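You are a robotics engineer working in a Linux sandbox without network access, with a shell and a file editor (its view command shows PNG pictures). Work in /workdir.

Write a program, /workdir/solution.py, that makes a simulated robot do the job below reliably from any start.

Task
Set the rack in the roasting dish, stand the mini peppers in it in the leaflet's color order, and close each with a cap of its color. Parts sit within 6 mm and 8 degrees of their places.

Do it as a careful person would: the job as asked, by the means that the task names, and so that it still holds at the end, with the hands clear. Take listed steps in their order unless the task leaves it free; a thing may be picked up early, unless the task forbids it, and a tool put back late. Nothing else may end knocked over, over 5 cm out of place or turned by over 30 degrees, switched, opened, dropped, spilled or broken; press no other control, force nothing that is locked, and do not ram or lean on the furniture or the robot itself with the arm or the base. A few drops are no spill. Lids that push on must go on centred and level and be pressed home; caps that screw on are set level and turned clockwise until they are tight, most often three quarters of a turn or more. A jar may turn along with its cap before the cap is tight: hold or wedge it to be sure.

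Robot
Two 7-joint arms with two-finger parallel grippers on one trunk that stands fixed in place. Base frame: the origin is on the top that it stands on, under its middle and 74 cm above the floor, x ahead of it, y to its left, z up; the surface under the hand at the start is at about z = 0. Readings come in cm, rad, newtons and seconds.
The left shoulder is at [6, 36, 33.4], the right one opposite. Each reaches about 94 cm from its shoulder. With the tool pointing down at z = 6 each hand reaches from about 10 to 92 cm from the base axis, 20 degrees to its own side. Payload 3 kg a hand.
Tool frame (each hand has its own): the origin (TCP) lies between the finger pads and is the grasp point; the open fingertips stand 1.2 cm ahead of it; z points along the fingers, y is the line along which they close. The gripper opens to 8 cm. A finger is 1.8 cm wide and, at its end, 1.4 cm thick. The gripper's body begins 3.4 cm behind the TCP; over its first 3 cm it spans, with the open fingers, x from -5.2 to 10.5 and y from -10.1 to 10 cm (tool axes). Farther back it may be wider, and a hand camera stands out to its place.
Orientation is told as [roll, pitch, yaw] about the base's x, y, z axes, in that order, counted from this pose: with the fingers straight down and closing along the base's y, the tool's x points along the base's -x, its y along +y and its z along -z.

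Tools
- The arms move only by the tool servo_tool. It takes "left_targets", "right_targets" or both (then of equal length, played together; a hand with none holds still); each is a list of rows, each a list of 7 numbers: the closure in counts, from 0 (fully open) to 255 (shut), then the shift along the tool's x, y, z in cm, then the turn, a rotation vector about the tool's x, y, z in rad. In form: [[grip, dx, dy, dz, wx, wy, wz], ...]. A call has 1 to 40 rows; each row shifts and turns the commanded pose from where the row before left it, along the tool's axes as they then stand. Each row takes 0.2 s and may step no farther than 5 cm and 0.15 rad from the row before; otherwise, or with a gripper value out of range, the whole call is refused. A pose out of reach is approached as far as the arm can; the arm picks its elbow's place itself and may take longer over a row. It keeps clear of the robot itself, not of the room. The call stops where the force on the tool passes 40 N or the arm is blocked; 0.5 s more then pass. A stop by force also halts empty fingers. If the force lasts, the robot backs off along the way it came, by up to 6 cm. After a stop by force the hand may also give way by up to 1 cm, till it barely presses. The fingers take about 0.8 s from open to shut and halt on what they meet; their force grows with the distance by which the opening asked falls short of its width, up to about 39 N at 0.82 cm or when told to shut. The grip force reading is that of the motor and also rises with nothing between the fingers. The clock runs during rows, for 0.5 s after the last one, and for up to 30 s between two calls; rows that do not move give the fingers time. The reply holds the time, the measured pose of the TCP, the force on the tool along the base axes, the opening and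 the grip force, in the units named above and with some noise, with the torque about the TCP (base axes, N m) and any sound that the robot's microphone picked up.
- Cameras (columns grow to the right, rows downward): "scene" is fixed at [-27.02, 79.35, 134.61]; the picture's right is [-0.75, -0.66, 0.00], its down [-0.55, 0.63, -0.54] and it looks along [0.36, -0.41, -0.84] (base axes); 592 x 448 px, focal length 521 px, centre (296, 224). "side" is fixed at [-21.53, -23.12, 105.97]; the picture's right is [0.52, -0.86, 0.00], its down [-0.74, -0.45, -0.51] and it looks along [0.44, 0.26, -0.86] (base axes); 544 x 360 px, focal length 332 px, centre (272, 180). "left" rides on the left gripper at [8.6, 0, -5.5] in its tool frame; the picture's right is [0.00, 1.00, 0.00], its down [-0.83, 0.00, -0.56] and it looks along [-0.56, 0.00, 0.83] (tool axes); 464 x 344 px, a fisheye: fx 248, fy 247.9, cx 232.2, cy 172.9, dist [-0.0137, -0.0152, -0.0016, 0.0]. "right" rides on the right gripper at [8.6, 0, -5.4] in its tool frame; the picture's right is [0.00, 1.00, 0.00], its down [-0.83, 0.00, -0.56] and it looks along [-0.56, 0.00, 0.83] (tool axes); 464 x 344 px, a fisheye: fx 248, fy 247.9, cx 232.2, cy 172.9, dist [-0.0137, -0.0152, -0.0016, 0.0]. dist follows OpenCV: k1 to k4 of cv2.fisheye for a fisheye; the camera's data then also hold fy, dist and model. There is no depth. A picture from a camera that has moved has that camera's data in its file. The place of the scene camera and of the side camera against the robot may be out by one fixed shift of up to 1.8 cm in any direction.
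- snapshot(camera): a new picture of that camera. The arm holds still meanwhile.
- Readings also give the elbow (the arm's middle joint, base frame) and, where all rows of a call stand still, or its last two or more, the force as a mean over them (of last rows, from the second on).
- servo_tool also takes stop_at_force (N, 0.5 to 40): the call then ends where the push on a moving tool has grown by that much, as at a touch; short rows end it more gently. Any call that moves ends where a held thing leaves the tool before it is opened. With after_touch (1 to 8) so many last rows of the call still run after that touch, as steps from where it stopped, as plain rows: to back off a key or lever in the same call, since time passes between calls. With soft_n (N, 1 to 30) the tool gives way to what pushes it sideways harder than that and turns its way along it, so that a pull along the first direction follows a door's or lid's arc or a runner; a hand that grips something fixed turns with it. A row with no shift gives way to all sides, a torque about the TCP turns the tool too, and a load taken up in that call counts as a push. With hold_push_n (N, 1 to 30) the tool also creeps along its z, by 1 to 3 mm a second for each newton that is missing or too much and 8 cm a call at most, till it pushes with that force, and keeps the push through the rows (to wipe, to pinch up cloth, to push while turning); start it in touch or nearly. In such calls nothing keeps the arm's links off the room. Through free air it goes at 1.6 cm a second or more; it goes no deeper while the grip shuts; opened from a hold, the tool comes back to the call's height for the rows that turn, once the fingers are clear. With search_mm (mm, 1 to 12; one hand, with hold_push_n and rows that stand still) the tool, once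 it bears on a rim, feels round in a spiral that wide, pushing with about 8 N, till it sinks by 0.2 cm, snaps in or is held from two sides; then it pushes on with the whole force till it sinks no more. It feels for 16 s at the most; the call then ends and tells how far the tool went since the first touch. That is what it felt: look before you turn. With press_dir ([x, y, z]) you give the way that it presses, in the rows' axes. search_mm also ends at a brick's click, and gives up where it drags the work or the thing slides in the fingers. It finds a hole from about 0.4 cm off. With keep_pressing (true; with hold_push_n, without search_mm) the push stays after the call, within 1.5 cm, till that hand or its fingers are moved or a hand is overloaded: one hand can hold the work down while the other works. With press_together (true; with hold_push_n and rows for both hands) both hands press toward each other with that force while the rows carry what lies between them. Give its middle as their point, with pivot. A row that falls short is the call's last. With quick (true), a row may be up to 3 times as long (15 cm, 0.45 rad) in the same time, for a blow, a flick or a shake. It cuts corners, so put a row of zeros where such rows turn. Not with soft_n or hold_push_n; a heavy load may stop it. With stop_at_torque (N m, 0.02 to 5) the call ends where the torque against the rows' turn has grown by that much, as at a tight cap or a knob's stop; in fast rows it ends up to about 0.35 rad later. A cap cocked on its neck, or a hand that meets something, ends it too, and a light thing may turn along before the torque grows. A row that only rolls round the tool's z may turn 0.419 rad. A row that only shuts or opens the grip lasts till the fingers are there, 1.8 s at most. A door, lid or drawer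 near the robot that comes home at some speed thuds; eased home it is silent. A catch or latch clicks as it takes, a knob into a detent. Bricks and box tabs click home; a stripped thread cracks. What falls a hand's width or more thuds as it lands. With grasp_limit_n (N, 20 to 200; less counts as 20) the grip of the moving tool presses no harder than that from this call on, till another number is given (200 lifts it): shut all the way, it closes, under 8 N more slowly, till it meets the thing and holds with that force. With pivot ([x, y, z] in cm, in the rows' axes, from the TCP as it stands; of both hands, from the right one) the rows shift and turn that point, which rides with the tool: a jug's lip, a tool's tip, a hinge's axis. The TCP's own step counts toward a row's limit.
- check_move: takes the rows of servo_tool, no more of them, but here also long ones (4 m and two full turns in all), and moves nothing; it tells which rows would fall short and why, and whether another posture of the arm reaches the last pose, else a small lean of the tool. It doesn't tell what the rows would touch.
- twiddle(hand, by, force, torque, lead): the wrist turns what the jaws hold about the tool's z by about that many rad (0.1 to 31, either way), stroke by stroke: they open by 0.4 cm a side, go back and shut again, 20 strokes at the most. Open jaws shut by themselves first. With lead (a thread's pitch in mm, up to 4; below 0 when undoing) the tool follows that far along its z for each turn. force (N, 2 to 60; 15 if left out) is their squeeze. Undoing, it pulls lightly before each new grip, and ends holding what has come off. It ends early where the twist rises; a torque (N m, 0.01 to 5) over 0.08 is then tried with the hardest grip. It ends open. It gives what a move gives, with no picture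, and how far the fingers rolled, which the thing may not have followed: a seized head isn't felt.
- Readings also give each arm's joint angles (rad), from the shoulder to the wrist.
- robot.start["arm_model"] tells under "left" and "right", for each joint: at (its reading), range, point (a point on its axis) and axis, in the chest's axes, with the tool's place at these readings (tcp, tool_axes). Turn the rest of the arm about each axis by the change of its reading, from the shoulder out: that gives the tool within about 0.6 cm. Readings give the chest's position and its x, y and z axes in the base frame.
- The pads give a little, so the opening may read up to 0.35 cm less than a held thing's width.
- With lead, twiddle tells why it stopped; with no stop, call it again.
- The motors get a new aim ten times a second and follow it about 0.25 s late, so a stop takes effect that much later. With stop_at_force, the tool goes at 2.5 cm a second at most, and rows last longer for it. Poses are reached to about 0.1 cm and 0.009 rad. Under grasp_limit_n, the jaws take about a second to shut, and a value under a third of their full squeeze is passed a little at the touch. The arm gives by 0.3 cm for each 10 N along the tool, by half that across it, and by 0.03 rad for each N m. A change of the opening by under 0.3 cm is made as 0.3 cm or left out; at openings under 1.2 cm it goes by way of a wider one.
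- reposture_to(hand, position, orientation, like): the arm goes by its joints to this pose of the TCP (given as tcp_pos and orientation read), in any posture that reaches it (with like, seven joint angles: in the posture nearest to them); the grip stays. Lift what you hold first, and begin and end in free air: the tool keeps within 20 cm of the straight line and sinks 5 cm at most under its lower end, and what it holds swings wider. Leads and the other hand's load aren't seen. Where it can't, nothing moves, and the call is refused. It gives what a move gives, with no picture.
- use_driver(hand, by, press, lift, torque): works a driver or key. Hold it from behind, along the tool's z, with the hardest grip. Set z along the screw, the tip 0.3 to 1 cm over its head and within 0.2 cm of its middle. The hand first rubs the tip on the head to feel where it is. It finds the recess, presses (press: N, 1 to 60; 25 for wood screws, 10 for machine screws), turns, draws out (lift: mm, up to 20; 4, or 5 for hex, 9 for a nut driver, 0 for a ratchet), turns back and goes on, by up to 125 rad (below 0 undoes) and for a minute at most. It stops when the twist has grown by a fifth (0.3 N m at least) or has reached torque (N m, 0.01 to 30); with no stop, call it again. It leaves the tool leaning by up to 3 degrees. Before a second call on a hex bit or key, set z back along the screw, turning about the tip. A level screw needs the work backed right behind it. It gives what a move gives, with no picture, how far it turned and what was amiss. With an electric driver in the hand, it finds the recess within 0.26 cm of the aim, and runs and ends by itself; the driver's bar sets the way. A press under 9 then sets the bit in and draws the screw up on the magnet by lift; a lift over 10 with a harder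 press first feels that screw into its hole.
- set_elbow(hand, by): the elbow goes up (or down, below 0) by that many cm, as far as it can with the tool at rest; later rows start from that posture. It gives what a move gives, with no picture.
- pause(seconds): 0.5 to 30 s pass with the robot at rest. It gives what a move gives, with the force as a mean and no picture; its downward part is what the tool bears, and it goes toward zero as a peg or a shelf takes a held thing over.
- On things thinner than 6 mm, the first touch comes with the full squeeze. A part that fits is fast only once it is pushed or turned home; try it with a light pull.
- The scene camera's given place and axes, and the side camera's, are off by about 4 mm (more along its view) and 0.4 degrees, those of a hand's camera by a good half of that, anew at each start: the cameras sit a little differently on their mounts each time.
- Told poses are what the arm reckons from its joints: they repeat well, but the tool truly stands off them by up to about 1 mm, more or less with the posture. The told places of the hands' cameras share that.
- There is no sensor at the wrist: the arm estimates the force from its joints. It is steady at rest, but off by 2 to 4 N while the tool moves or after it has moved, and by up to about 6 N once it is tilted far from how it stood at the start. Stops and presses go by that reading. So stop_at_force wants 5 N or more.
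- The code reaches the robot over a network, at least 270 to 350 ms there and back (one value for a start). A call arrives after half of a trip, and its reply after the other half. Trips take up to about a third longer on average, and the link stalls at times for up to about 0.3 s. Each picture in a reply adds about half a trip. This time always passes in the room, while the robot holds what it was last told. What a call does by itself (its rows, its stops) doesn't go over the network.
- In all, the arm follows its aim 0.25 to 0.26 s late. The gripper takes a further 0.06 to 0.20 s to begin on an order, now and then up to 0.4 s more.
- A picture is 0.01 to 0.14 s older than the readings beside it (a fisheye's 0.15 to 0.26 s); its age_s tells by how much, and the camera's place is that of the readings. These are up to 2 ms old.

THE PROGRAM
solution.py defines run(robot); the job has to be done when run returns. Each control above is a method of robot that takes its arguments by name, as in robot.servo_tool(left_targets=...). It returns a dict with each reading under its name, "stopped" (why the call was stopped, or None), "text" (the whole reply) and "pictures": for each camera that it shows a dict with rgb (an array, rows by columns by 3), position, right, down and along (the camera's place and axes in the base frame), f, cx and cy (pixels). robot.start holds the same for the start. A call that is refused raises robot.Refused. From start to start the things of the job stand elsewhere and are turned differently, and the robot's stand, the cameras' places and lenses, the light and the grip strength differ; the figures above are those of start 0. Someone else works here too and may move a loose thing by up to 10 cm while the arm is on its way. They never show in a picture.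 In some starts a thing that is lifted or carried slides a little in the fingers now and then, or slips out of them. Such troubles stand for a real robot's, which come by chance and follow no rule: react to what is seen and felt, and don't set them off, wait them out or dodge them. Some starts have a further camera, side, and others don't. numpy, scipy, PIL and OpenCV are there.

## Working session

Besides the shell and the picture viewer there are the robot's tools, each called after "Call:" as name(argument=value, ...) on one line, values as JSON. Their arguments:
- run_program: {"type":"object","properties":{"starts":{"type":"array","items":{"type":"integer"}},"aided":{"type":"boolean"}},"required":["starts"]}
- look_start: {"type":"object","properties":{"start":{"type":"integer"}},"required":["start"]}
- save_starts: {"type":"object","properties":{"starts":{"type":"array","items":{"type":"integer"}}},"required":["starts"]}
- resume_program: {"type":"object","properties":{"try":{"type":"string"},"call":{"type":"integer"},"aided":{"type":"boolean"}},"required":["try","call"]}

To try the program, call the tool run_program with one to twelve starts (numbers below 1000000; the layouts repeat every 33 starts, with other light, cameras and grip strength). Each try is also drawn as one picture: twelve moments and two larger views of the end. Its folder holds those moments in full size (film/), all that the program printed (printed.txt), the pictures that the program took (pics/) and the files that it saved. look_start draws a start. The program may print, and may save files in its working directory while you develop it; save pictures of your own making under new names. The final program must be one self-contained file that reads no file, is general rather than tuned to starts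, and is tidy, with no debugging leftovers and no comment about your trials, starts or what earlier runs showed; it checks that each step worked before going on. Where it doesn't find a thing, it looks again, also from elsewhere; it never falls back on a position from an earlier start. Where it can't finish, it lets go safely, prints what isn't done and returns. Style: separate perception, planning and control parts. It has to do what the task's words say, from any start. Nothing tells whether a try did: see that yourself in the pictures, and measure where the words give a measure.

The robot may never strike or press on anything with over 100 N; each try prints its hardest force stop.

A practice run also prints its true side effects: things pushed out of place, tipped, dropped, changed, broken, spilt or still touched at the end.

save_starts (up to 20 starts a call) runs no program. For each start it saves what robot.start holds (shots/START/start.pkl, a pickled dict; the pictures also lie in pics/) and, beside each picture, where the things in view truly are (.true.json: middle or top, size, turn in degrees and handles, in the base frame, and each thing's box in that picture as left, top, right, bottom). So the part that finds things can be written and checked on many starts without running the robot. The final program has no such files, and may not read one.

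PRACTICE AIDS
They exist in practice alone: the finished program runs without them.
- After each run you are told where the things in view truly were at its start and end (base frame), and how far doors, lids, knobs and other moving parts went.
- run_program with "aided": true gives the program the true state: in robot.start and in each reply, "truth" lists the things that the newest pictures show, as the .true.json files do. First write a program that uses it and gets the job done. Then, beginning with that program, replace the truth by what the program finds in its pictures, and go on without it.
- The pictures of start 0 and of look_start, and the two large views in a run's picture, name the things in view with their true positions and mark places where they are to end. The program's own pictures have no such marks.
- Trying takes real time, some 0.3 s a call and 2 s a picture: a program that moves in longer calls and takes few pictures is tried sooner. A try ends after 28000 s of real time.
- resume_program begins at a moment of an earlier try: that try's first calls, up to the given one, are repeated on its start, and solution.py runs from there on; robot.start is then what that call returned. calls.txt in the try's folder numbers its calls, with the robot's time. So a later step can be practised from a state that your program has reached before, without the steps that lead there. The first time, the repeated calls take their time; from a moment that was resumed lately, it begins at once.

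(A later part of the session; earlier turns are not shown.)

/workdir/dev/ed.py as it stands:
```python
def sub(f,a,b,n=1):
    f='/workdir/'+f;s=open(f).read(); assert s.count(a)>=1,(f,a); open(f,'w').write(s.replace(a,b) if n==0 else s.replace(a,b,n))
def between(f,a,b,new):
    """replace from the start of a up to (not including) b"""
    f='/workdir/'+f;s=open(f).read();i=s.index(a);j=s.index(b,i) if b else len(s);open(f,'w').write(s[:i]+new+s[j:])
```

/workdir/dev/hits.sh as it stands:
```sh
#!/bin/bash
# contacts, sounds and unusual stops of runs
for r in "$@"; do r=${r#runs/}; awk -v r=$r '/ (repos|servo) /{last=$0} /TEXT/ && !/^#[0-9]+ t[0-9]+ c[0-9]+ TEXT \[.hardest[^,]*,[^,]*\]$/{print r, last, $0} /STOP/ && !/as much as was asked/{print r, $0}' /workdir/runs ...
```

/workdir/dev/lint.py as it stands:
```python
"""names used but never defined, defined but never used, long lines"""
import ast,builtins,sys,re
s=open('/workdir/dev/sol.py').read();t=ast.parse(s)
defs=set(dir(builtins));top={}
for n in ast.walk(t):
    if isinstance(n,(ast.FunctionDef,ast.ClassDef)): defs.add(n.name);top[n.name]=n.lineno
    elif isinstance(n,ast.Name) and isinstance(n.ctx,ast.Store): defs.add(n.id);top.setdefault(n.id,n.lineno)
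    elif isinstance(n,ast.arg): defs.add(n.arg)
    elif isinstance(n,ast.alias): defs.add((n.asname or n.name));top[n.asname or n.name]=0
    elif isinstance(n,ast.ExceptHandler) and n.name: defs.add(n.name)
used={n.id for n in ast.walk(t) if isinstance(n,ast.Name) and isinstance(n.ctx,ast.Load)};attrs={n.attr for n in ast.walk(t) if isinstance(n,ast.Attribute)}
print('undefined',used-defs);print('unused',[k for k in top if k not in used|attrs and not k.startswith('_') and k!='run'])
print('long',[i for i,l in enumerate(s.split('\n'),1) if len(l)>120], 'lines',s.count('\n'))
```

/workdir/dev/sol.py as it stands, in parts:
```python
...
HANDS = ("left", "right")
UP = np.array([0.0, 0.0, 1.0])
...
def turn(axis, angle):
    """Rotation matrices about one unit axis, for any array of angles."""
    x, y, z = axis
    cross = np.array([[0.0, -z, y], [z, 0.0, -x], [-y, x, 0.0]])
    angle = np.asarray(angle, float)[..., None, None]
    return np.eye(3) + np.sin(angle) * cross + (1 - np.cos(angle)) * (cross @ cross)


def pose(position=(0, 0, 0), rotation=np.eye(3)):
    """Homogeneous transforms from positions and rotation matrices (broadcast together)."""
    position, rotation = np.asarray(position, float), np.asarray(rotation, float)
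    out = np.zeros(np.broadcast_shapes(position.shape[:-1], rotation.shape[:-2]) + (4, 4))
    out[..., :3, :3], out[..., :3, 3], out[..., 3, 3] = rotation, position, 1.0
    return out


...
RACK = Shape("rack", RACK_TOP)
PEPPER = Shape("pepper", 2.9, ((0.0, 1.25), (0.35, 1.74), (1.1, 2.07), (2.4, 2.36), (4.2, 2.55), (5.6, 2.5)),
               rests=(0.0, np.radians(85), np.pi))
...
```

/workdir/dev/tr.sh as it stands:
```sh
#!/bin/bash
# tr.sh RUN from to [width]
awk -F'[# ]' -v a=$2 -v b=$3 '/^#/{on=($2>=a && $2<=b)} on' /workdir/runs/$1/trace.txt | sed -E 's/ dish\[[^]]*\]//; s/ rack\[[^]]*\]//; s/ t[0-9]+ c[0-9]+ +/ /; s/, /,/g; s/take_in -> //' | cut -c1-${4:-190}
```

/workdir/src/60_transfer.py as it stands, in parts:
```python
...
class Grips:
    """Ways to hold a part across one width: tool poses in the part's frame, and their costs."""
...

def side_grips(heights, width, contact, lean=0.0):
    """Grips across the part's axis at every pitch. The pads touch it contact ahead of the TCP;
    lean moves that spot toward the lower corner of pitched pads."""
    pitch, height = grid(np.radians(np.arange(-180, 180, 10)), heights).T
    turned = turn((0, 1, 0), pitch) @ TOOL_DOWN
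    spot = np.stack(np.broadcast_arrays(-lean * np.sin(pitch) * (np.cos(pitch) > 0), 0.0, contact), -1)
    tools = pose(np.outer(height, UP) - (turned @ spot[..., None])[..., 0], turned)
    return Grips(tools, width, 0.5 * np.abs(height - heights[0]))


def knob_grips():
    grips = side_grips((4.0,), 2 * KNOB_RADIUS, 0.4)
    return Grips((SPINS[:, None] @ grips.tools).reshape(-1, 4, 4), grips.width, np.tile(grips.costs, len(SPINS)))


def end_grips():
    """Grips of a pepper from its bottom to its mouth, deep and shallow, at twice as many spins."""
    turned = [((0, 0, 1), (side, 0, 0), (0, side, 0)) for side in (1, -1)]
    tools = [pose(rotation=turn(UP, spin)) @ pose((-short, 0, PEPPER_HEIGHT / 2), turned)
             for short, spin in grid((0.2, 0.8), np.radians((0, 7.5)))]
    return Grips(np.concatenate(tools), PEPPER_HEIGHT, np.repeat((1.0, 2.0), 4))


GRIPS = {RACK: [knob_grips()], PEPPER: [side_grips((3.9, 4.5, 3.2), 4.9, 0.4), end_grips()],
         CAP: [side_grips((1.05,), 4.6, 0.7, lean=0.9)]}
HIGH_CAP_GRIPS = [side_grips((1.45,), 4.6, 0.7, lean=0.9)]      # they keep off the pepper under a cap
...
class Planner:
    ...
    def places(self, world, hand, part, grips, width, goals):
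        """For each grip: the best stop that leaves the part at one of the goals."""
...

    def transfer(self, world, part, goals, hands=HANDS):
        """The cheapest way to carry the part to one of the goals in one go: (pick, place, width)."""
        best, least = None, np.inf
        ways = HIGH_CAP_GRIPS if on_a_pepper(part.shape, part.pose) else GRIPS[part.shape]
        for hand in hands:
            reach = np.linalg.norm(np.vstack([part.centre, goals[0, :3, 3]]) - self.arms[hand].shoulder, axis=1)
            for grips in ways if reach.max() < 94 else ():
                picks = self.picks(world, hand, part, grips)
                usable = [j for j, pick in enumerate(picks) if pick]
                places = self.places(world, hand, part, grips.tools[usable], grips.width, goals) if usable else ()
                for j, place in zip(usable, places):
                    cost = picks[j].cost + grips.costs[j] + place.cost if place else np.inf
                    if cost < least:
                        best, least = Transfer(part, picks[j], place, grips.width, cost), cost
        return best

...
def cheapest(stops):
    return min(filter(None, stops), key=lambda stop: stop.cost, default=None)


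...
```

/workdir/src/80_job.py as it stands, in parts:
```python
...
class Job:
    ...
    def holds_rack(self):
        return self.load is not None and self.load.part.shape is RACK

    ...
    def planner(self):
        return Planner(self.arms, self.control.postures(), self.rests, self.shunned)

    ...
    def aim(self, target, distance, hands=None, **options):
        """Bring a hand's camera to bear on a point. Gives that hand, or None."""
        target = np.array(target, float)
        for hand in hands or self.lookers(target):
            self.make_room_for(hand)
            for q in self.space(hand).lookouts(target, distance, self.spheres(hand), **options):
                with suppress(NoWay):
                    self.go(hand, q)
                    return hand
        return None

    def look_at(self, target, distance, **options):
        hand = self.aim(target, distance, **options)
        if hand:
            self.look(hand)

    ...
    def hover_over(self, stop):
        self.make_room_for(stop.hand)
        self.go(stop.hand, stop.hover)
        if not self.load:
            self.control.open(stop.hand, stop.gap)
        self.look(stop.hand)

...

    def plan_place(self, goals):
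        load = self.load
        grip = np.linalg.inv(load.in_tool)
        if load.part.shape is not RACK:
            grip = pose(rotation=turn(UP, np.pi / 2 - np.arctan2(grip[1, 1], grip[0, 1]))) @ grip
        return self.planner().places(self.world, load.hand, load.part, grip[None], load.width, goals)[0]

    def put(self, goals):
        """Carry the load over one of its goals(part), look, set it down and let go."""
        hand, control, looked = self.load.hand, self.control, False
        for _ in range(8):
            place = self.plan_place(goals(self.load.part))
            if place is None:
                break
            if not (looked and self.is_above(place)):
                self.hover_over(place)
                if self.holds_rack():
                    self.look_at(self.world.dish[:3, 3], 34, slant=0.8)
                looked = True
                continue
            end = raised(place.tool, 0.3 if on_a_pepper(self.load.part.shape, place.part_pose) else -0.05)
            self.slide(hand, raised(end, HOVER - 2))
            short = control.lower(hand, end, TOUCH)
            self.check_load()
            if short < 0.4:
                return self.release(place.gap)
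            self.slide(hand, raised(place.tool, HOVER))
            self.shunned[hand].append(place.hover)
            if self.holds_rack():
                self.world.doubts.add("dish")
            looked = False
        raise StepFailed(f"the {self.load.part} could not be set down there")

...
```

```bash
cd /workdir && export OMP_NUM_THREADS=1 && cat > dev/x.py <<'E'
import sys;sys.path.insert(0,'/workdir/dev')
from ed import *
f='src/80_job.py'
between(f,'    def plan_place(self, goals):','    def put(self, goals):','''    def plan_place(self, goals):
        load = self.load
        return self.planner().place(self.world, load.hand, load.part, np.linalg.inv(load.in_tool), load.width, goals)

''')
sub(f,'''                self.hover_over(place)
                if self.holds_rack():
                    self.look_at(self.world.dish[:3, 3], 34, slant=0.8)
                looked = True
                continue''','''                with suppress(NoWay):
                    self.hover_over(place)
                    if self.holds_rack():
                        self.look_at(self.world.dish[:3, 3], 34, slant=0.8)
                    looked = True
                continue''')
f='src/60_transfer.py'
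sub(f,'''    def transfer(self, world, part, goals, hands=HANDS):''','''    def place(self, world, hand, part, grip, width, goals):
        """The best stop for a part that is held; a pepper or a cap may lean a little, as it rights itself."""
        if part.shape is RACK:
            return self.places(world, hand, part, grip[None], width, goals)[0]
        grip = pose(rotation=turn(UP, np.pi / 2 - np.arctan2(grip[1, 1], grip[0, 1]))) @ grip
        middle = part.shape.middle * UP
        for angles in ((0.0,), (-0.06, 0.06), (-0.12, 0.12)):
            leans = pose(middle, turn((0, 1, 0), angles)) @ pose(-middle)
            stop = cheapest(self.places(world, hand, part, leans @ grip, width, goals))
            if stop:
                return stop
        return None

    def transfer(self, world, part, goals, hands=HANDS):''')
sub(f,'def side_grips(heights, width, contact, lean=0.0):','def side_grips(heights, width, contact, lean=0.0, straight_cost=0.0):')
sub(f,'''    return Grips(tools, width, 0.5 * np.abs(height - heights[0]))''','''    return Grips(tools, width, 0.5 * np.abs(height - heights[0]) + straight_cost * (np.abs(np.sin(pitch)) < 0.1))''')
sub(f,'''GRIPS = {RACK: [knob_grips()], PEPPER: [side_grips((3.9, 4.5, 3.2), 4.9, 0.4), end_grips()],
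''','''# Pads that lie straight along a pepper's ribs are apt to cling to it.
GRIPS = {RACK: [knob_grips()], PEPPER: [side_grips((3.9, 4.5, 3.2), 4.9, 0.4, straight_cost=1.5), end_grips()],
''')
E
python3 dev/x.py; python3 dev/build.py logwrap && python3 dev/lint.py; bash dev/tr.sh 018_start21 132 148 170 | grep -v plan_pl; bash dev/tr.sh 018_start23 86 98 170
```

```text
undefined set()
unused []
long [] lines 2409
#132 repos left [27.82,63.31,13.89] gap 4.79 F [0.3,0.2,-1.4]   
#133 pic33 8P 8C LOAD yellow pepper c[28.01,61.84,11.76] tilt2 s0.99 v1 intool[2.96,0.03,4.3]
#134 repos left [51.43,67.46,15.0] gap 4.79 F [1.1,0.3,-0.9]   
#135 pic34 8P 8C LOAD yellow pepper c[51.82,66.11,12.93] tilt4 s0.97 v1 intool[2.94,-0.01,4.29]
#136 servo left [51.62,67.28,12.9] gap 4.79 F [0.7,0.2,-1.0]   
#137 servo left [51.73,67.27,6.2] gap 4.79 F [0.3,0.0,1.4] {'stop_at_force': 8.0}  STOP stopped in row 18 (left hand): the force on the tool changed by as much as was ask
#137 release yellow pepper c[52.01,65.97,4.07] tilt0 s0.97 v1
#138 servo left [51.73,67.27,6.2] gap 5.98 F [0.3,0.1,0.9]   
#139 servo left [51.74,67.28,15.16] gap 5.98 F [0.7,0.9,-0.6]   
#140 pic35 9P 8C
#140 next_move -> red pepper hole 3 cost 4.3
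#141 repos left [47.19,40.04,20.17] gap 5.98 F [0.0,0.3,-0.6]   
#142 repos left [35.55,27.54,13.69] gap 5.98 F [-0.5,0.6,0.2]   
#143 servo left [35.55,27.53,13.68] gap 7.28 F [-0.1,0.3,0.1]   
#144 pic36 9P 8C
#144 PRINT Trying again: the red pepper need not go there after all.
#144 next_move -> yellow pepper hole 2 cost 3.3
#145 repos left [51.96,66.08,14.49] gap 7.28 F [0.3,0.4,-0.8]   
#146 pic37 9P 8C
#146 take yellow pepper c[51.92,66.06,4.05] tilt1 s0.92 v2 | left tcp[51.9,66.1,5.4] z[0.09,-0.13,-0.99] cost0.2 | left tcp[35.3,20.6,4.7] z[-0.13,-0.11,-0.98] cost1.6
#147 servo left [51.83,66.17,11.38] gap 7.28 F [-0.3,-0.4,0.7]   
#148 servo left [51.91,66.16,5.51] gap 7.28 F [-0.5,0.0,1.0] {'stop_at_force': 8.0}  
#86 servo left [15.05,-16.87,13.34] gap 7.36 F [0.8,0.0,0.4]   
#87 pic25 8P 8C
#87 take red pepper c[14.92,-16.87,2.94] tilt1 s0.95 v3 | left tcp[15.0,-16.9,4.3] z[-0.33,-0.01,-0.94] cost0.9 | left tcp[34.7,30.0,4.7] z[-0.33,0.08,-0.94] cost1.8
#88 servo left [15.0,-16.86,10.32] gap 7.36 F [-0.3,0.7,2.5]   
#89 servo left [15.11,-16.89,4.34] gap 7.36 F [-0.8,3.4,1.2] {'stop_at_force': 8.0}  
#90 servo left [15.1,-16.88,4.32] gap 0.0 F [-0.8,3.4,1.2] {'grasp_limit_n': 20}  
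#91 servo left [15.1,-16.88,4.31] gap 7.28 F [-0.8,3.4,1.2]   
#92 servo left [15.17,-16.88,13.38] gap 7.28 F [0.4,-1.5,0.0]   
#93 pic26 8P 8C
#93 PRINT Trying again: the fingers closed to 0.0 cm on the red pepper.
#93 search 
#94 repos left [36.76,-7.86,23.51] gap 7.28 F [1.0,-0.6,-0.7]   
#95 repos left [41.97,61.04,43.36] gap 7.28 F [-0.6,-1.2,-0.9]   
#96 repos right [21.92,-22.09,33.07] gap 8.01 F [0.6,0.1,0.2]   
#97 pic27 8P 8C
#97 next_move -> red pepper hole 3 cost 4.9
#98 repos right [42.05,-41.28,43.36] gap 8.01 F [1.6,0.6,0.5]   
```

Call:
run_program(starts=[24,25,26,27,29,30,31,32], aided=true)

```text
start 24: the program ran to its end; ended at 757 s after 354 calls; force stops 0; side effects: none; picture: runs/019_start24/film.png
truly, at the start (base frame, cm): cream roasting dish middle [30.4, 17.1, 1.7], turned -88.0 degrees; steel pepper rack middle [28.2, 62.2, 2.5], turned -99.0 degrees; red mini pepper middle [15.0, -26.7, 2.8], turned 104.0 degrees; red pepper cap middle [55.1, 54.9, 2.9], turned -96.0 degrees; yellow mini pepper middle [33.1, -9.9, 3.8], turned -39.0 degrees; yellow pepper cap middle [46.4, 48.0, 2.9], turned -56.0 degrees; green mini pepper middle [37.3, -46.4, 2.3], turned -168.0 degrees; green pepper cap middle [48.3, 73.5, 2.9], turned 5.0 degrees; orange mini pepper middle [23.9, -24.6, 3.8], turned 171.0 degrees; orange pepper cap middle [55.9, 62.6, 2.9], turned 24.0 degrees; orange mini pepper middle [32.4, -19.9, 3.8], turned 159.0 degrees; orange pepper cap middle [56.7, 47.5, 2.9], turned 14.0 degrees; green mini pepper middle [16.0, -12.9, 2.8], turned 21.0 degrees; green pepper cap middle [47.2, 55.7, 2.9], turned 104.0 degrees; yellow mini pepper middle [27.5, -37.7, 3.8], turned -12.0 degrees; yellow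 pepper cap middle [56.7, 70.3, 2.9], turned 144.0 degrees
truly, at the end (base frame, cm): cream roasting dish middle [30.4, 17.1, 1.7], turned -88.0 degrees; steel pepper rack middle [30.3, 17.0, 2.9], turned -88.0 degrees; red mini pepper middle [26.4, 5.0, 3.2], turned -59.0 degrees; red pepper cap middle [26.5, 4.8, 7.3], turned -132.0 degrees; yellow mini pepper middle [25.9, 12.9, 3.2], turned -12.0 degrees; yellow pepper cap middle [26.0, 13.0, 7.3], turned -91.0 degrees; green mini pepper middle [34.8, 13.3, 3.2], turned 125.0 degrees; green pepper cap middle [25.9, 21.1, 7.3], turned -17.0 degrees; orange mini pepper middle [34.8, 5.0, 3.2], turned -160.0 degrees; orange pepper cap middle [25.6, 29.2, 7.3], turned -102.0 degrees; orange mini pepper middle [25.7, 29.1, 3.2], turned 112.0 degrees; orange pepper cap middle [34.9, 5.1, 7.3], turned 1.0 degrees; green mini pepper middle [25.9, 21.1, 3.2], turned -68.0 degrees; green pepper cap middle [34.9, 13.4, 7.3], turned -91.0 degrees; yellow mini pepper middle [34.4, 21.2, 3.2], turned 46.0 degrees; yellow pepper cap middle [34.4, 21.4, 7.3], turned 3.0 degrees
#354 The job is done.
cpu 74 pics 75 t 757.2

start 25: the program ran to its end; ended at 700 s after 336 calls; force stops 0; side effects: none; picture: runs/019_start25/film.png
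truly, at the start (base frame, cm): cream roasting dish middle [30.3, 11.5, 1.7], turned -90.0 degrees; steel pepper rack middle [27.5, 54.6, 2.5], turned -87.0 degrees; red mini pepper middle [16.4, -28.2, 2.8], turned 19.0 degrees; red pepper cap middle [54.6, 48.6, 2.9], turned -25.0 degrees; yellow mini pepper middle [35.6, -14.2, 3.8], turned -9.0 degrees; yellow pepper cap middle [44.0, 41.9, 2.9], turned -50.0 degrees; green mini pepper middle [34.4, -41.4, 3.8], turned 18.0 degrees; green pepper cap middle [44.0, 65.1, 2.9], turned -10.0 degrees; orange mini pepper middle [24.7, -31.5, 3.8], turned -15.0 degrees; orange pepper cap middle [52.0, 57.4, 2.9], turned 30.0 degrees; orange mini pepper middle [33.3, -23.5, 3.8], turned 10.0 degrees; orange pepper cap middle [54.6, 38.9, 2.9], turned -61.0 degrees; green mini pepper middle [17.5, -14.1, 2.8], turned -26.0 degrees; green pepper cap middle [44.0, 49.6, 2.9], turned 110.0 degrees; yellow mini pepper middle [27.1, -49.4, 2.3], turned 2.0 degrees; yellow pepper cap middle [55.3, 68.7, 2.9], turned -141.0 degrees
truly, at the end (base frame, cm): cream roasting dish middle [30.3, 11.5, 1.7], turned -90.0 degrees; steel pepper rack middle [30.2, 11.5, 2.9], turned -90.0 degrees; red mini pepper middle [26.0, -0.5, 3.2], turned -142.0 degrees; red pepper cap middle [26.1, -0.5, 7.3], turned -145.0 degrees; yellow mini pepper middle [26.0, 7.7, 3.2], turned 13.0 degrees; yellow pepper cap middle [26.1, 7.5, 7.3], turned -168.0 degrees; green mini pepper middle [34.4, 7.8, 3.2], turned 73.0 degrees; green pepper cap middle [34.6, 7.8, 7.3], turned 168.0 degrees; orange mini pepper middle [25.9, 23.4, 3.2], turned -77.0 degrees; orange pepper cap middle [26.0, 23.4, 7.3], turned 87.0 degrees; orange mini pepper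 middle [34.7, -0.3, 3.2], turned 43.0 degrees; orange pepper cap middle [34.7, -0.2, 7.3], turned -113.0 degrees; green mini pepper middle [26.0, 15.7, 3.2], turned -68.0 degrees; green pepper cap middle [26.1, 15.6, 7.3], turned -60.0 degrees; yellow mini pepper middle [34.7, 15.6, 3.2], turned -49.0 degrees; yellow pepper cap middle [34.7, 15.7, 7.3], turned -176.0 degrees
#172 Trying again: the yellow pepper can't be taken as it lies.
#336 The job is done.
cpu 78 pics 75 t 699.5

start 26: the program ran to its end; ended at 837 s after 416 calls; force stops 0; side effects: none; picture: runs/019_start26/film.png
truly, at the start (base frame, cm): cream roasting dish middle [27.1, 23.4, 1.7], turned -90.0 degrees; steel pepper rack middle [22.8, 65.4, 2.5], turned -91.0 degrees; red mini pepper middle [10.7, -17.2, 2.8], turned 84.0 degrees; red pepper cap middle [47.8, 59.5, 2.9], turned -92.0 degrees; yellow mini pepper middle [28.9, -1.8, 3.8], turned -80.0 degrees; yellow pepper cap middle [39.7, 52.0, 2.9], turned -52.0 degrees; green mini pepper middle [32.7, -31.3, 3.8], turned -89.0 degrees; green pepper cap middle [40.4, 75.3, 2.9], turned -12.0 degrees; orange mini pepper middle [17.7, -11.1, 3.8], turned -177.0 degrees; orange pepper cap middle [48.1, 67.3, 2.9], turned 28.0 degrees; orange mini pepper middle [28.3, -13.5, 3.8], turned 10.0 degrees; orange pepper cap middle [47.6, 51.8, 2.9], turned 68.0 degrees; green mini pepper middle [15.2, -3.3, 3.8], turned 17.0 degrees; green pepper cap middle [39.9, 59.8, 2.9], turned 108.0 degrees; yellow mini pepper middle [19.0, -40.5, 2.3], turned -173.0 degrees; yellow pepper cap middle [51.0, 78.5, 2.9], turned 16.0 degrees
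truly, at the end (base frame, cm): cream roasting dish middle [27.1, 23.4, 1.7], turned -90.0 degrees; steel pepper rack middle [27.0, 23.4, 2.9], turned -89.0 degrees; red mini pepper middle [31.3, 35.6, 3.2], turned 100.0 degrees; red pepper cap middle [22.8, 11.5, 7.3], turned 165.0 degrees; yellow mini pepper middle [22.8, 19.3, 3.2], turned -14.0 degrees; yellow pepper cap middle [22.9, 19.5, 7.3], turned -108.0 degrees; green mini pepper middle [22.7, 27.5, 3.2], turned -124.0 degrees; green pepper cap middle [31.4, 19.4, 7.3], turned -8.0 degrees; orange mini pepper middle [31.4, 11.7, 3.2], turned 25.0 degrees; orange pepper cap middle [22.7, 35.4, 7.3], turned -104.0 degrees; orange mini pepper middle [22.6, 35.6, 3.2], turned 46.0 degrees; orange pepper cap middle [31.4, 11.5, 7.3], turned 32.0 degrees; green mini pepper middle [31.2, 19.4, 3.2], turned 59.0 degrees; green pepper cap middle [22.7, 27.3, 7.3], turned -58.0 degrees; yellow mini pepper middle [31.3, 27.4, 3.2], turned 106.0 degrees; yellow pepper cap middle [31.5, 27.5, 7.3], turned 158.0 degrees
#105 Trying again: the red pepper is not where it was.
#163 Trying again: the orange pepper slipped out of the fingers.
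#221 Trying again: the yellow pepper could not be set down there.
#416 The job is done.
cpu 84 pics 85 t 836.9

start 27: the program ran to its end; ended at 767 s after 382 calls; force stops 0; side effects: none; picture: runs/019_start27/film.png
truly, at the start (base frame, cm): cream roasting dish middle [31.3, 19.0, 1.7], turned -86.0 degrees; steel pepper rack middle [27.3, 60.4, 2.5], turned -97.0 degrees; red mini pepper middle [25.1, -10.8, 3.8], turned 73.0 degrees; red pepper cap middle [57.5, 54.4, 2.4], turned -173.0 degrees; yellow mini pepper middle [37.9, -6.4, 3.8], turned 8.0 degrees; yellow pepper cap middle [44.0, 46.9, 2.9], turned -50.0 degrees; green mini pepper middle [36.6, -45.4, 2.3], turned -12.0 degrees; green pepper cap middle [43.4, 72.1, 2.9], turned 75.0 degrees; orange mini pepper middle [24.7, -26.5, 3.8], turned -15.0 degrees; orange pepper cap middle [51.9, 62.4, 2.9], turned 30.0 degrees; orange mini pepper middle [35.9, -15.0, 3.8], turned 52.0 degrees; orange pepper cap middle [52.4, 43.8, 2.9], turned -13.0 degrees; green mini pepper middle [15.5, -21.6, 2.8], turned -122.0 degrees; green pepper cap middle [44.0, 54.6, 2.9], turned 110.0 degrees; yellow mini pepper middle [22.1, -38.1, 3.8], turned -177.0 degrees; yellow pepper cap middle [52.7, 76.4, 2.3], turned -110.0 degrees
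truly, at the end (base frame, cm): cream roasting dish middle [31.3, 19.0, 1.7], turned -86.0 degrees; steel pepper rack middle [31.3, 18.9, 2.9], turned -86.0 degrees; red mini pepper middle [34.7, 31.3, 3.2], turned 93.0 degrees; red pepper cap middle [27.8, 6.7, 7.3], turned -18.0 degrees; yellow mini pepper middle [35.1, 23.2, 3.2], turned 45.0 degrees; yellow pepper cap middle [27.2, 14.7, 7.3], turned -53.0 degrees; green mini pepper middle [35.8, 15.3, 3.2], turned -158.0 degrees; green pepper cap middle [35.8, 15.8, 7.8], turned 21.0 degrees; orange mini pepper middle [26.0, 30.7, 3.2], turned -65.0 degrees; orange pepper cap middle [36.5, 7.3, 7.3], turned 35.0 degrees; orange mini pepper middle [36.4, 7.1, 3.2], turned 38.0 degrees; orange pepper cap middle [25.9, 30.6, 7.3], turned -96.0 degrees; green mini pepper middle [26.5, 22.6, 3.2], turned -156.0 degrees; green pepper cap middle [26.7, 22.7, 7.3], turned 117.0 degrees; yellow mini pepper middle [27.1, 14.6, 3.2], turned 70.0 degrees; yellow pepper cap middle [35.3, 23.3, 7.3], turned -25.0 degrees
#63 Trying again: the orange pepper slipped out of the fingers.
#286 Trying again: the green cap is not where it was.
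#343 Trying again: the green cap slipped out of the fingers.
#381 Trying again: no cap can be brought to its place.
#381 Trying again: no pepper can be brought to its place.
#382 Not in place: green pepper 2, green cap 2.
cpu 90 pics 92 t 767.2

start 29: the program ran to its end; ended at 774 s after 371 calls; force stops 0; side effects: none; picture: runs/019_start29/film.png
truly, at the start (base frame, cm): cream roasting dish middle [31.2, 18.6, 1.7], turned -90.0 degrees; steel pepper rack middle [27.0, 60.7, 2.5], turned -92.0 degrees; red mini pepper middle [23.7, -19.5, 3.8], turned -91.0 degrees; red pepper cap middle [53.1, 58.2, 2.9], turned -146.0 degrees; yellow mini pepper middle [43.8, -9.5, 2.3], turned -92.0 degrees; yellow pepper cap middle [44.0, 46.9, 2.9], turned -50.0 degrees; green mini pepper middle [31.7, -46.9, 2.3], turned -8.0 degrees; green pepper cap middle [44.0, 70.1, 2.9], turned -10.0 degrees; orange mini pepper middle [23.5, -27.5, 3.8], turned -16.0 degrees; orange pepper cap middle [55.9, 67.3, 2.9], turned 76.0 degrees; orange mini pepper middle [43.6, -20.3, 2.3], turned 74.0 degrees; orange pepper cap middle [55.6, 44.3, 2.9], turned -169.0 degrees; green pepper cap middle [44.0, 54.6, 2.9], turned 110.0 degrees; yellow mini pepper middle [21.2, -39.7, 3.8], turned 2.0 degrees; yellow pepper cap middle [54.8, 76.4, 2.3], turned -56.0 degrees; red mini pepper middle [36.0, -32.5, 3.8], turned 68.0 degrees
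truly, at the end (base frame, cm): cream roasting dish middle [31.2, 18.6, 1.7], turned -90.0 degrees; steel pepper rack middle [31.2, 18.6, 2.9], turned -90.0 degrees; red mini pepper middle [35.4, 30.4, 3.2], turned -26.0 degrees; red pepper cap middle [26.8, 6.6, 7.3], turned 132.0 degrees; yellow mini pepper middle [35.7, 22.5, 3.2], turned 102.0 degrees; yellow pepper cap middle [26.7, 14.6, 7.3], turned -124.0 degrees; green mini pepper middle [35.3, 14.6, 3.2], turned 176.0 degrees; green pepper cap middle [35.4, 14.5, 7.3], turned -106.0 degrees; orange mini pepper middle [27.1, 30.6, 3.2], turned -69.0 degrees; orange pepper cap middle [35.3, 6.3, 7.3], turned 29.0 degrees; orange mini pepper middle [35.3, 6.4, 3.2], turned 123.0 degrees; orange pepper cap middle [27.0, 30.5, 7.3], turned 66.0 degrees; green mini pepper middle [26.9, 22.5, 3.2], turned -177.0 degrees; green pepper cap middle [26.9, 22.3, 7.3], turned -1.0 degrees; yellow mini pepper middle [26.7, 14.7, 3.2], turned -79.0 degrees; yellow pepper cap middle [35.6, 22.6, 7.3], turned -3.0 degrees
#60 Trying again: the orange pepper can't be taken as it lies.
#233 Trying again: the orange cap need not go there after all.
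#237 Trying again: the green pepper is not where it was.
#371 The job is done.
cpu 76 pics 79 t 773.6

start 30: the program ran to its end; ended at 785 s after 371 calls; force stops 0; side effects: none; picture: runs/019_start30/film.png
truly, at the start (base frame, cm): cream roasting dish middle [32.0, 19.1, 1.7], turned -92.0 degrees; steel pepper rack middle [28.8, 58.4, 2.5], turned -91.0 degrees; red mini pepper middle [15.7, -20.8, 2.8], turned 128.0 degrees; red pepper cap middle [51.9, 54.6, 2.9], turned -90.0 degrees; yellow mini pepper middle [43.9, -8.2, 2.3], turned -112.0 degrees; yellow pepper cap middle [44.0, 46.9, 2.9], turned -50.0 degrees; green mini pepper middle [44.7, -18.4, 2.3], turned 66.0 degrees; green pepper cap middle [44.0, 70.2, 2.9], turned -10.0 degrees; orange mini pepper middle [24.7, -26.5, 3.8], turned -15.0 degrees; orange pepper cap middle [51.9, 62.4, 2.9], turned 30.0 degrees; orange mini pepper middle [29.4, -16.4, 3.8], turned 97.0 degrees; orange pepper cap middle [57.6, 47.7, 2.3], turned 95.0 degrees; green mini pepper middle [21.3, -7.3, 3.8], turned 3.0 degrees; green pepper cap middle [44.0, 54.6, 2.9], turned 110.0 degrees; yellow mini pepper middle [21.2, -37.6, 3.8], turned 51.0 degrees; yellow pepper cap middle [53.6, 74.4, 2.9], turned 16.0 degrees
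truly, at the end (base frame, cm): cream roasting dish middle [32.0, 19.1, 1.7], turned -92.0 degrees; steel pepper rack middle [32.1, 19.0, 2.9], turned -92.0 degrees; red mini pepper middle [36.9, 30.9, 3.2], turned 109.0 degrees; red pepper cap middle [27.1, 7.3, 7.3], turned -107.0 degrees; yellow mini pepper middle [36.8, 23.0, 3.2], turned 49.0 degrees; yellow pepper cap middle [36.7, 23.0, 7.3], turned -131.0 degrees; green mini pepper middle [28.0, 23.3, 3.2], turned 88.0 degrees; green pepper cap middle [36.3, 14.8, 7.3], turned -37.0 degrees; orange mini pepper middle [36.1, 7.0, 3.2], turned -62.0 degrees; orange pepper cap middle [28.2, 31.4, 7.3], turned 94.0 degrees; orange mini pepper middle [28.3, 31.3, 3.2], turned 107.0 degrees; orange pepper cap middle [36.0, 6.9, 7.3], turned -134.0 degrees; green mini pepper middle [36.3, 14.9, 3.2], turned -45.0 degrees; green pepper cap middle [28.0, 23.4, 7.3], turned 118.0 degrees; yellow mini pepper middle [27.8, 15.3, 3.2], turned -132.0 degrees; yellow pepper cap middle [27.7, 15.4, 7.3], turned -17.0 degrees
#49 Trying again: the fingers closed to 0.0 cm on the steel rack.
#91 Trying again: the green pepper slipped out of the fingers.
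#371 The job is done.
cpu 79 pics 83 t 784.5

start 31: the program ran to its end; ended at 720 s after 353 calls; force stops 0; side effects: none; picture: runs/019_start31/film.png
truly, at the start (base frame, cm): cream roasting dish middle [31.8, 16.6, 1.7], turned -85.0 degrees; steel pepper rack middle [27.6, 63.3, 2.5], turned -86.0 degrees; red mini pepper middle [13.5, -17.1, 2.3], turned -103.0 degrees; red pepper cap middle [54.1, 54.9, 2.9], turned 169.0 degrees; yellow mini pepper middle [28.0, -10.0, 3.8], turned -83.0 degrees; yellow pepper cap middle [44.0, 46.9, 2.9], turned -50.0 degrees; green mini pepper middle [35.8, -36.6, 3.8], turned -151.0 degrees; green pepper cap middle [48.9, 76.3, 2.1], turned 173.0 degrees; orange mini pepper middle [24.7, -26.5, 3.8], turned -15.0 degrees; orange pepper cap middle [57.8, 63.8, 2.1], turned 31.0 degrees; orange mini pepper middle [40.3, -15.0, 2.8], turned -67.0 degrees; orange pepper cap middle [51.9, 46.9, 2.9], turned 70.0 degrees; green mini pepper middle [14.8, -8.6, 2.8], turned 171.0 degrees; green pepper cap middle [44.0, 54.6, 2.9], turned 110.0 degrees; yellow mini pepper middle [26.9, -45.7, 2.3], turned -25.0 degrees; yellow pepper cap middle [57.2, 75.7, 2.3], turned 25.0 degrees
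truly, at the end (base frame, cm): cream roasting dish middle [31.8, 16.6, 1.7], turned -85.0 degrees; steel pepper rack middle [31.7, 16.5, 2.9], turned -85.0 degrees; red mini pepper middle [28.4, 4.2, 3.2], turned 98.0 degrees; red pepper cap middle [28.4, 4.0, 7.3], turned -19.0 degrees; yellow mini pepper middle [27.8, 12.3, 3.2], turned -55.0 degrees; yellow pepper cap middle [27.7, 12.2, 7.3], turned -49.0 degrees; green mini pepper middle [27.1, 20.2, 3.2], turned 149.0 degrees; green pepper cap middle [27.0, 20.1, 7.3], turned -130.0 degrees; orange mini pepper middle [26.4, 28.2, 3.2], turned -70.0 degrees; orange pepper cap middle [36.9, 5.0, 7.3], turned -49.0 degrees; orange mini pepper middle [37.1, 4.9, 3.2], turned -54.0 degrees; orange pepper cap middle [26.3, 28.1, 7.3], turned -38.0 degrees; green mini pepper middle [36.6, 12.8, 3.2], turned -160.0 degrees; green pepper cap middle [36.6, 12.7, 7.3], turned -55.0 degrees; yellow mini pepper middle [35.6, 20.6, 3.2], turned -110.0 degrees; yellow pepper cap middle [35.7, 20.7, 7.3], turned -150.0 degrees
#315 Trying again: the fingers closed to 0.0 cm on the red cap.
#353 The job is done.
cpu 77 pics 78 t 720.0

start 32: the program ran to its end; ended at 1238 s after 631 calls; force stops 0; side effects: none; picture: runs/019_start32/film.png
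truly, at the start (base frame, cm): cream roasting dish middle [30.6, 18.5, 1.7], turned -83.0 degrees; steel pepper rack middle [29.5, 62.3, 2.5], turned -91.0 degrees; red mini pepper middle [13.5, -23.1, 2.8], turned 52.0 degrees; red pepper cap middle [52.9, 54.2, 2.9], turned -91.0 degrees; yellow mini pepper middle [32.0, -7.6, 3.8], turned -156.0 degrees; yellow pepper cap middle [44.9, 46.6, 2.9], turned -51.0 degrees; green mini pepper middle [32.6, -41.6, 2.8], turned 59.0 degrees; green pepper cap middle [44.7, 73.9, 2.9], turned 133.0 degrees; orange mini pepper middle [22.0, -24.0, 3.8], turned 34.0 degrees; orange pepper cap middle [52.9, 62.0, 2.9], turned 29.0 degrees; orange mini pepper middle [30.0, -18.7, 3.8], turned 12.0 degrees; orange pepper cap middle [58.6, 46.1, 2.3], turned -170.0 degrees; green mini pepper middle [20.6, -8.5, 3.8], turned 163.0 degrees; green pepper cap middle [44.9, 54.3, 2.9], turned 109.0 degrees; yellow mini pepper middle [23.4, -38.4, 3.8], turned 128.0 degrees; yellow pepper cap middle [53.0, 69.8, 2.9], turned 149.0 degrees
truly, at the end (base frame, cm): cream roasting dish middle [30.6, 18.5, 1.7], turned -83.0 degrees; steel pepper rack middle [30.7, 18.6, 2.9], turned 97.0 degrees; red mini pepper middle [27.6, 6.1, 3.2], turned -32.0 degrees; red pepper cap middle [33.5, 30.8, 7.3], turned 138.0 degrees; yellow mini pepper middle [34.6, 22.9, 3.2], turned -79.0 degrees; yellow pepper cap middle [34.6, 22.8, 7.3], turned -152.0 degrees; green mini pepper middle [25.8, 22.0, 3.2], turned 28.0 degrees; green pepper cap middle [25.8, 21.8, 7.3], turned -61.0 degrees; orange mini pepper middle [25.1, 29.8, 3.2], turned 27.0 degrees; orange pepper cap middle [25.2, 29.9, 7.3], turned -12.0 degrees; orange mini pepper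 middle [36.2, 7.1, 3.2], turned -21.0 degrees; orange pepper cap middle [36.1, 7.0, 7.3], turned -46.0 degrees; green mini pepper middle [35.4, 14.9, 3.2], turned -139.0 degrees; green pepper cap middle [35.4, 15.0, 7.3], turned 6.0 degrees; yellow mini pepper middle [26.8, 14.1, 3.2], turned 68.0 degrees; yellow pepper cap middle [26.9, 14.0, 7.3], turned 98.0 degrees
#90 Trying again: the steel rack could not be set down there.
#471 Trying again: the red pepper could not be set down there.
#590 Trying again: the fingers closed to 0.7 cm on the red cap.
#631 The job is done.
cpu 104 pics 157 t 1237.7
```

```bash
cd /workdir && export OMP_NUM_THREADS=1
bash dev/hits.sh runs/019*; python3 dev/judge.py runs/019* | cut -c1-190; bash dev/tr.sh 019_start27 334 382 150 | grep -v "plan_pl\|repos" | head -60
```

```text
019_start26 #162 servo left [17.94,-10.98,11.54] STOP stopped in row 5 (left hand): the held thing left the tool
019_start27 #62 servo right [35.85,-15.04,14.23] STOP stopped in row 6 (right hand): the held thing left the tool
019_start27 #342 servo left [36.12,14.79,11.0] STOP stopped in row 3 (left hand): the held thing left the tool
019_start30 #90 servo left [45.95,-18.62,10.94] STOP stopped in row 6 (left hand): the held thing left the tool
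019_start24 rack [ 0.1 -0.1] -0.3 | n 7 7 pepper/rack 0.20/0.24 /dish 0.16/0.41 | cap/pepper 0.14/0.22 /rack 0.23/0.34 /dish 0.22/0.27 z [3.2, 7.3] tilt 0 dish err [-0.11  0.1 ]
019_start25 rack [ 0.  -0.1] 0.1 | n 7 7 pepper/rack 0.22/0.32 /dish 0.19/0.37 | cap/pepper 0.10/0.22 /rack 0.22/0.38 /dish 0.14/0.35 z [3.2, 7.3] tilt 0 dish err [-0.15  0.06]
019_start26 rack [-0.  -0.1] 0.4 | n 7 7 pepper/rack 0.14/0.26 /dish 0.21/0.29 | cap/pepper 0.21/0.22 /rack 0.11/0.24 /dish 0.11/0.14 z [3.2, 7.3] tilt 0 dish err [-0.14  0.05]
019_start27 rack [ 0.1  -0.01] -0.4 | n 7 7 pepper/rack 0.19/0.23 /dish 0.21/0.30 | cap/pepper 0.22/0.50 /rack 0.12/0.59 /dish 0.13/0.46 z [3.2, 7.3, 7.8] tilt 17 dish err [-0.06  0.  ]
019_start29 rack [0. 0.] -0.0 | n 7 7 pepper/rack 0.18/0.26 /dish 0.18/0.26 | cap/pepper 0.14/0.20 /rack 0.14/0.34 /dish 0.14/0.34 z [3.2, 7.3] tilt 0 dish err [ 0.18 -0.04]
019_start30 rack [0.1 0.1] 0.0 | n 7 7 pepper/rack 0.15/0.30 /dish 0.16/0.36 | cap/pepper 0.12/0.14 /rack 0.24/0.28 /dish 0.20/0.26 z [3.2, 7.3] tilt 0 dish err [-0.03  0.04]
019_start31 rack [ 0.09 -0.11] 0.3 | n 7 7 pepper/rack 0.11/0.29 /dish 0.12/0.37 | cap/pepper 0.14/0.22 /rack 0.14/0.33 /dish 0.25/0.32 z [3.2, 7.3] tilt 0 dish err [ 0.12 -0.13]
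019_start32 rack [-0.09  0.11] 180.0 | n 7 7 pepper/rack 0.20/0.24 /dish 0.09/0.19 | cap/pepper 0.14/0.20 /rack 0.24/0.34 /dish 0.15/0.24 z [3.2, 7.3] tilt 0 dish err [ 0.11 -0.14]
#334 pic74 9P 8C
#334 next_move -> green cap hole 1 cost 3.1
#337 servo left [36.93,14.69,16.19] gap 7.0 F [-0.3,0.7,0.5]   
#338 pic75 9P 8C
#338 take green cap c[35.92,15.2,6.55] tilt24 s1.00 v3 | left tcp[36.1,14.9,7.4] z[-0.16,0.37,-0.92] cost0.9 | left tcp[35.7,15.4,7.4] z[0.0,0.0,-1.0]
#339 servo left [36.02,14.86,13.44] gap 7.0 F [0.5,1.2,1.2]   
#340 servo left [36.12,14.8,7.48] gap 7.0 F [0.7,1.4,1.2] {'stop_at_force': 8.0}  
#341 servo left [36.22,14.69,7.67] gap 4.18 F [1.2,-0.2,6.5] {'grasp_limit_n': 20}  
#342 servo left [36.12,14.79,11.0] gap 2.38 F [0.9,-0.1,-0.2]   STOP stopped in row 3 (left hand): the held thing left the tool; the commanded pose is
#343 servo left [36.11,14.79,10.98] gap 7.99 F [-0.4,-0.1,0.2]   
#343 PRINT Trying again: the green cap slipped out of the fingers.
#343 search 
#345 pic76 9P 7C
#347 pic77 9P 7C
#349 pic78 9P 7C
#351 clear_up {'dish'}pic79 9P 7C
#353 pic80 9P 7C
#355 pic81 9P 7C
#359 pic82 9P 8C
#361 pic83 9P 8C
#363 pic84 9P 8C
#366 pic85 9P 8C
#368 pic86 9P 8C
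#370 pic87 9P 8C
#373 pic88 9P 8C
#375 pic89 9P 8C
#378 pic90 9P 8C
#381 pic91 9P 8C
#381 PRINT Trying again: no cap can be brought to its place.
#381 PRINT Trying again: no pepper can be brought to its place.
#381 stand_back 
   yellow pepper c[11.74,99.87,2.51] tilt85 s0.79 v1 UNPROVEN
   orange pepper c[26.0,30.87,3.29] tilt0 s0.81 v3
   green pepper c[26.56,22.75,3.3] tilt0 s0.92 v3
   red pepper c[34.7,31.47,3.3] tilt0 s0.95 v3
   yellow pepper c[27.11,14.74,3.3] tilt0 s0.98 v3
   yellow pepper c[35.15,23.41,3.3] tilt0 s0.95 v3
   red pepper c[27.77,6.72,3.3] tilt0 s0.94 v3
   orange pepper c[36.39,7.22,3.3] tilt0 s0.93 v3
   orange cap c[25.89,30.76,6.42] tilt1 s0.99 v3
   green cap c[26.66,22.82,6.65] tilt4 s1.00 v3
   red cap c[34.72,31.45,6.45] tilt3 s0.99 v3
   yellow cap c[27.22,14.78,6.64] tilt2 s0.99 v3
   yellow cap c[35.22,23.44,6.47] tilt3 s0.98 v3
   red cap c[27.71,6.78,6.51] tilt2 s0.98 v3
   orange cap c[36.44,7.32,6.58] tilt2 s0.99 v3
   green pepper c[35.6,15.3,2.75] tilt83 s0.89 v2
   green cap c[34.25,15.16,5.24] tilt98 s0.88 v1 UNPROVEN
#382 PRINT Not in place: green pepper 2,green cap 2.
```

```bash
cd /workdir && export OMP_NUM_THREADS=1 && bash dev/tr.sh 019_start27 280 334 170 | grep -v "plan_pl\|repos\|servo" | head -40; python3 dev/ov.py 019_start27 4 0.9 63 64 65 66 73 75 76 77
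```

```text
#280 release yellow cap c[35.21,23.39,6.94] tilt0 s0.88 v1
#283 pic63 9P 8C
#283 next_move -> green cap hole 1 cost 3.5
#286 pic64 9P 8C
#286 PRINT Trying again: the green cap is not where it was.
#286 search 
#288 pic65 9P 8C
#288 next_move -> green cap hole 1 cost 3.5
#290 pic66 9P 8C
#290 take green cap c[44.05,64.39,2.12] tilt1 s1.00 v3 | left tcp[44.1,64.4,2.7] z[-0.01,-0.02,-1.0] cost0.4 | left tcp[35.8,15.5,7.0] z[0.0,0.0,-1.0] cost1.8
#296 pic67 9P 7C LOAD green cap c[35.7,15.46,15.49] tilt2 s0.77 v1 intool[0.01,0.03,1.73]
#298 release green cap c[35.77,15.48,6.75] tilt0 s0.77 v1
#301 pic68 9P 8C
#301 next_move -> red cap hole 4 cost 4.2
#305 pic69 9P 8C
#305 take red cap c[57.04,54.58,1.68] tilt29 s0.99 v3 | left tcp[57.4,54.6,2.2] z[0.01,-0.0,-1.0] cost0.2 | left tcp[27.8,6.8,7.2] z[-0.49,0.09,-0.87] cost2.5
#313 pic70 9P 7C LOAD red cap c[27.74,6.73,15.38] tilt3 s0.85 v1 intool[0.93,-0.0,1.63]
#315 release red cap c[27.78,6.78,6.82] tilt0 s0.85 v1
#318 pic71 9P 8C
#318 next_move -> orange cap hole 0 cost 3.5
#322 pic72 9P 8C
#322 take orange cap c[51.92,62.55,2.11] tilt1 s0.97 v3 | left tcp[51.9,62.6,2.7] z[0.01,-0.01,-1.0] cost0.4 | left tcp[36.4,7.4,7.0] z[0.0,0.0,-1.0] cost1.9
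#329 pic73 9P 7C LOAD orange cap c[36.4,7.41,15.49] tilt0 s0.98 v1 intool[-0.01,-0.01,1.76]
#331 release orange cap c[36.55,7.36,6.78] tilt1 s0.98 v1
#334 pic74 9P 8C
#334 next_move -> green cap hole 1 cost 3.1
```

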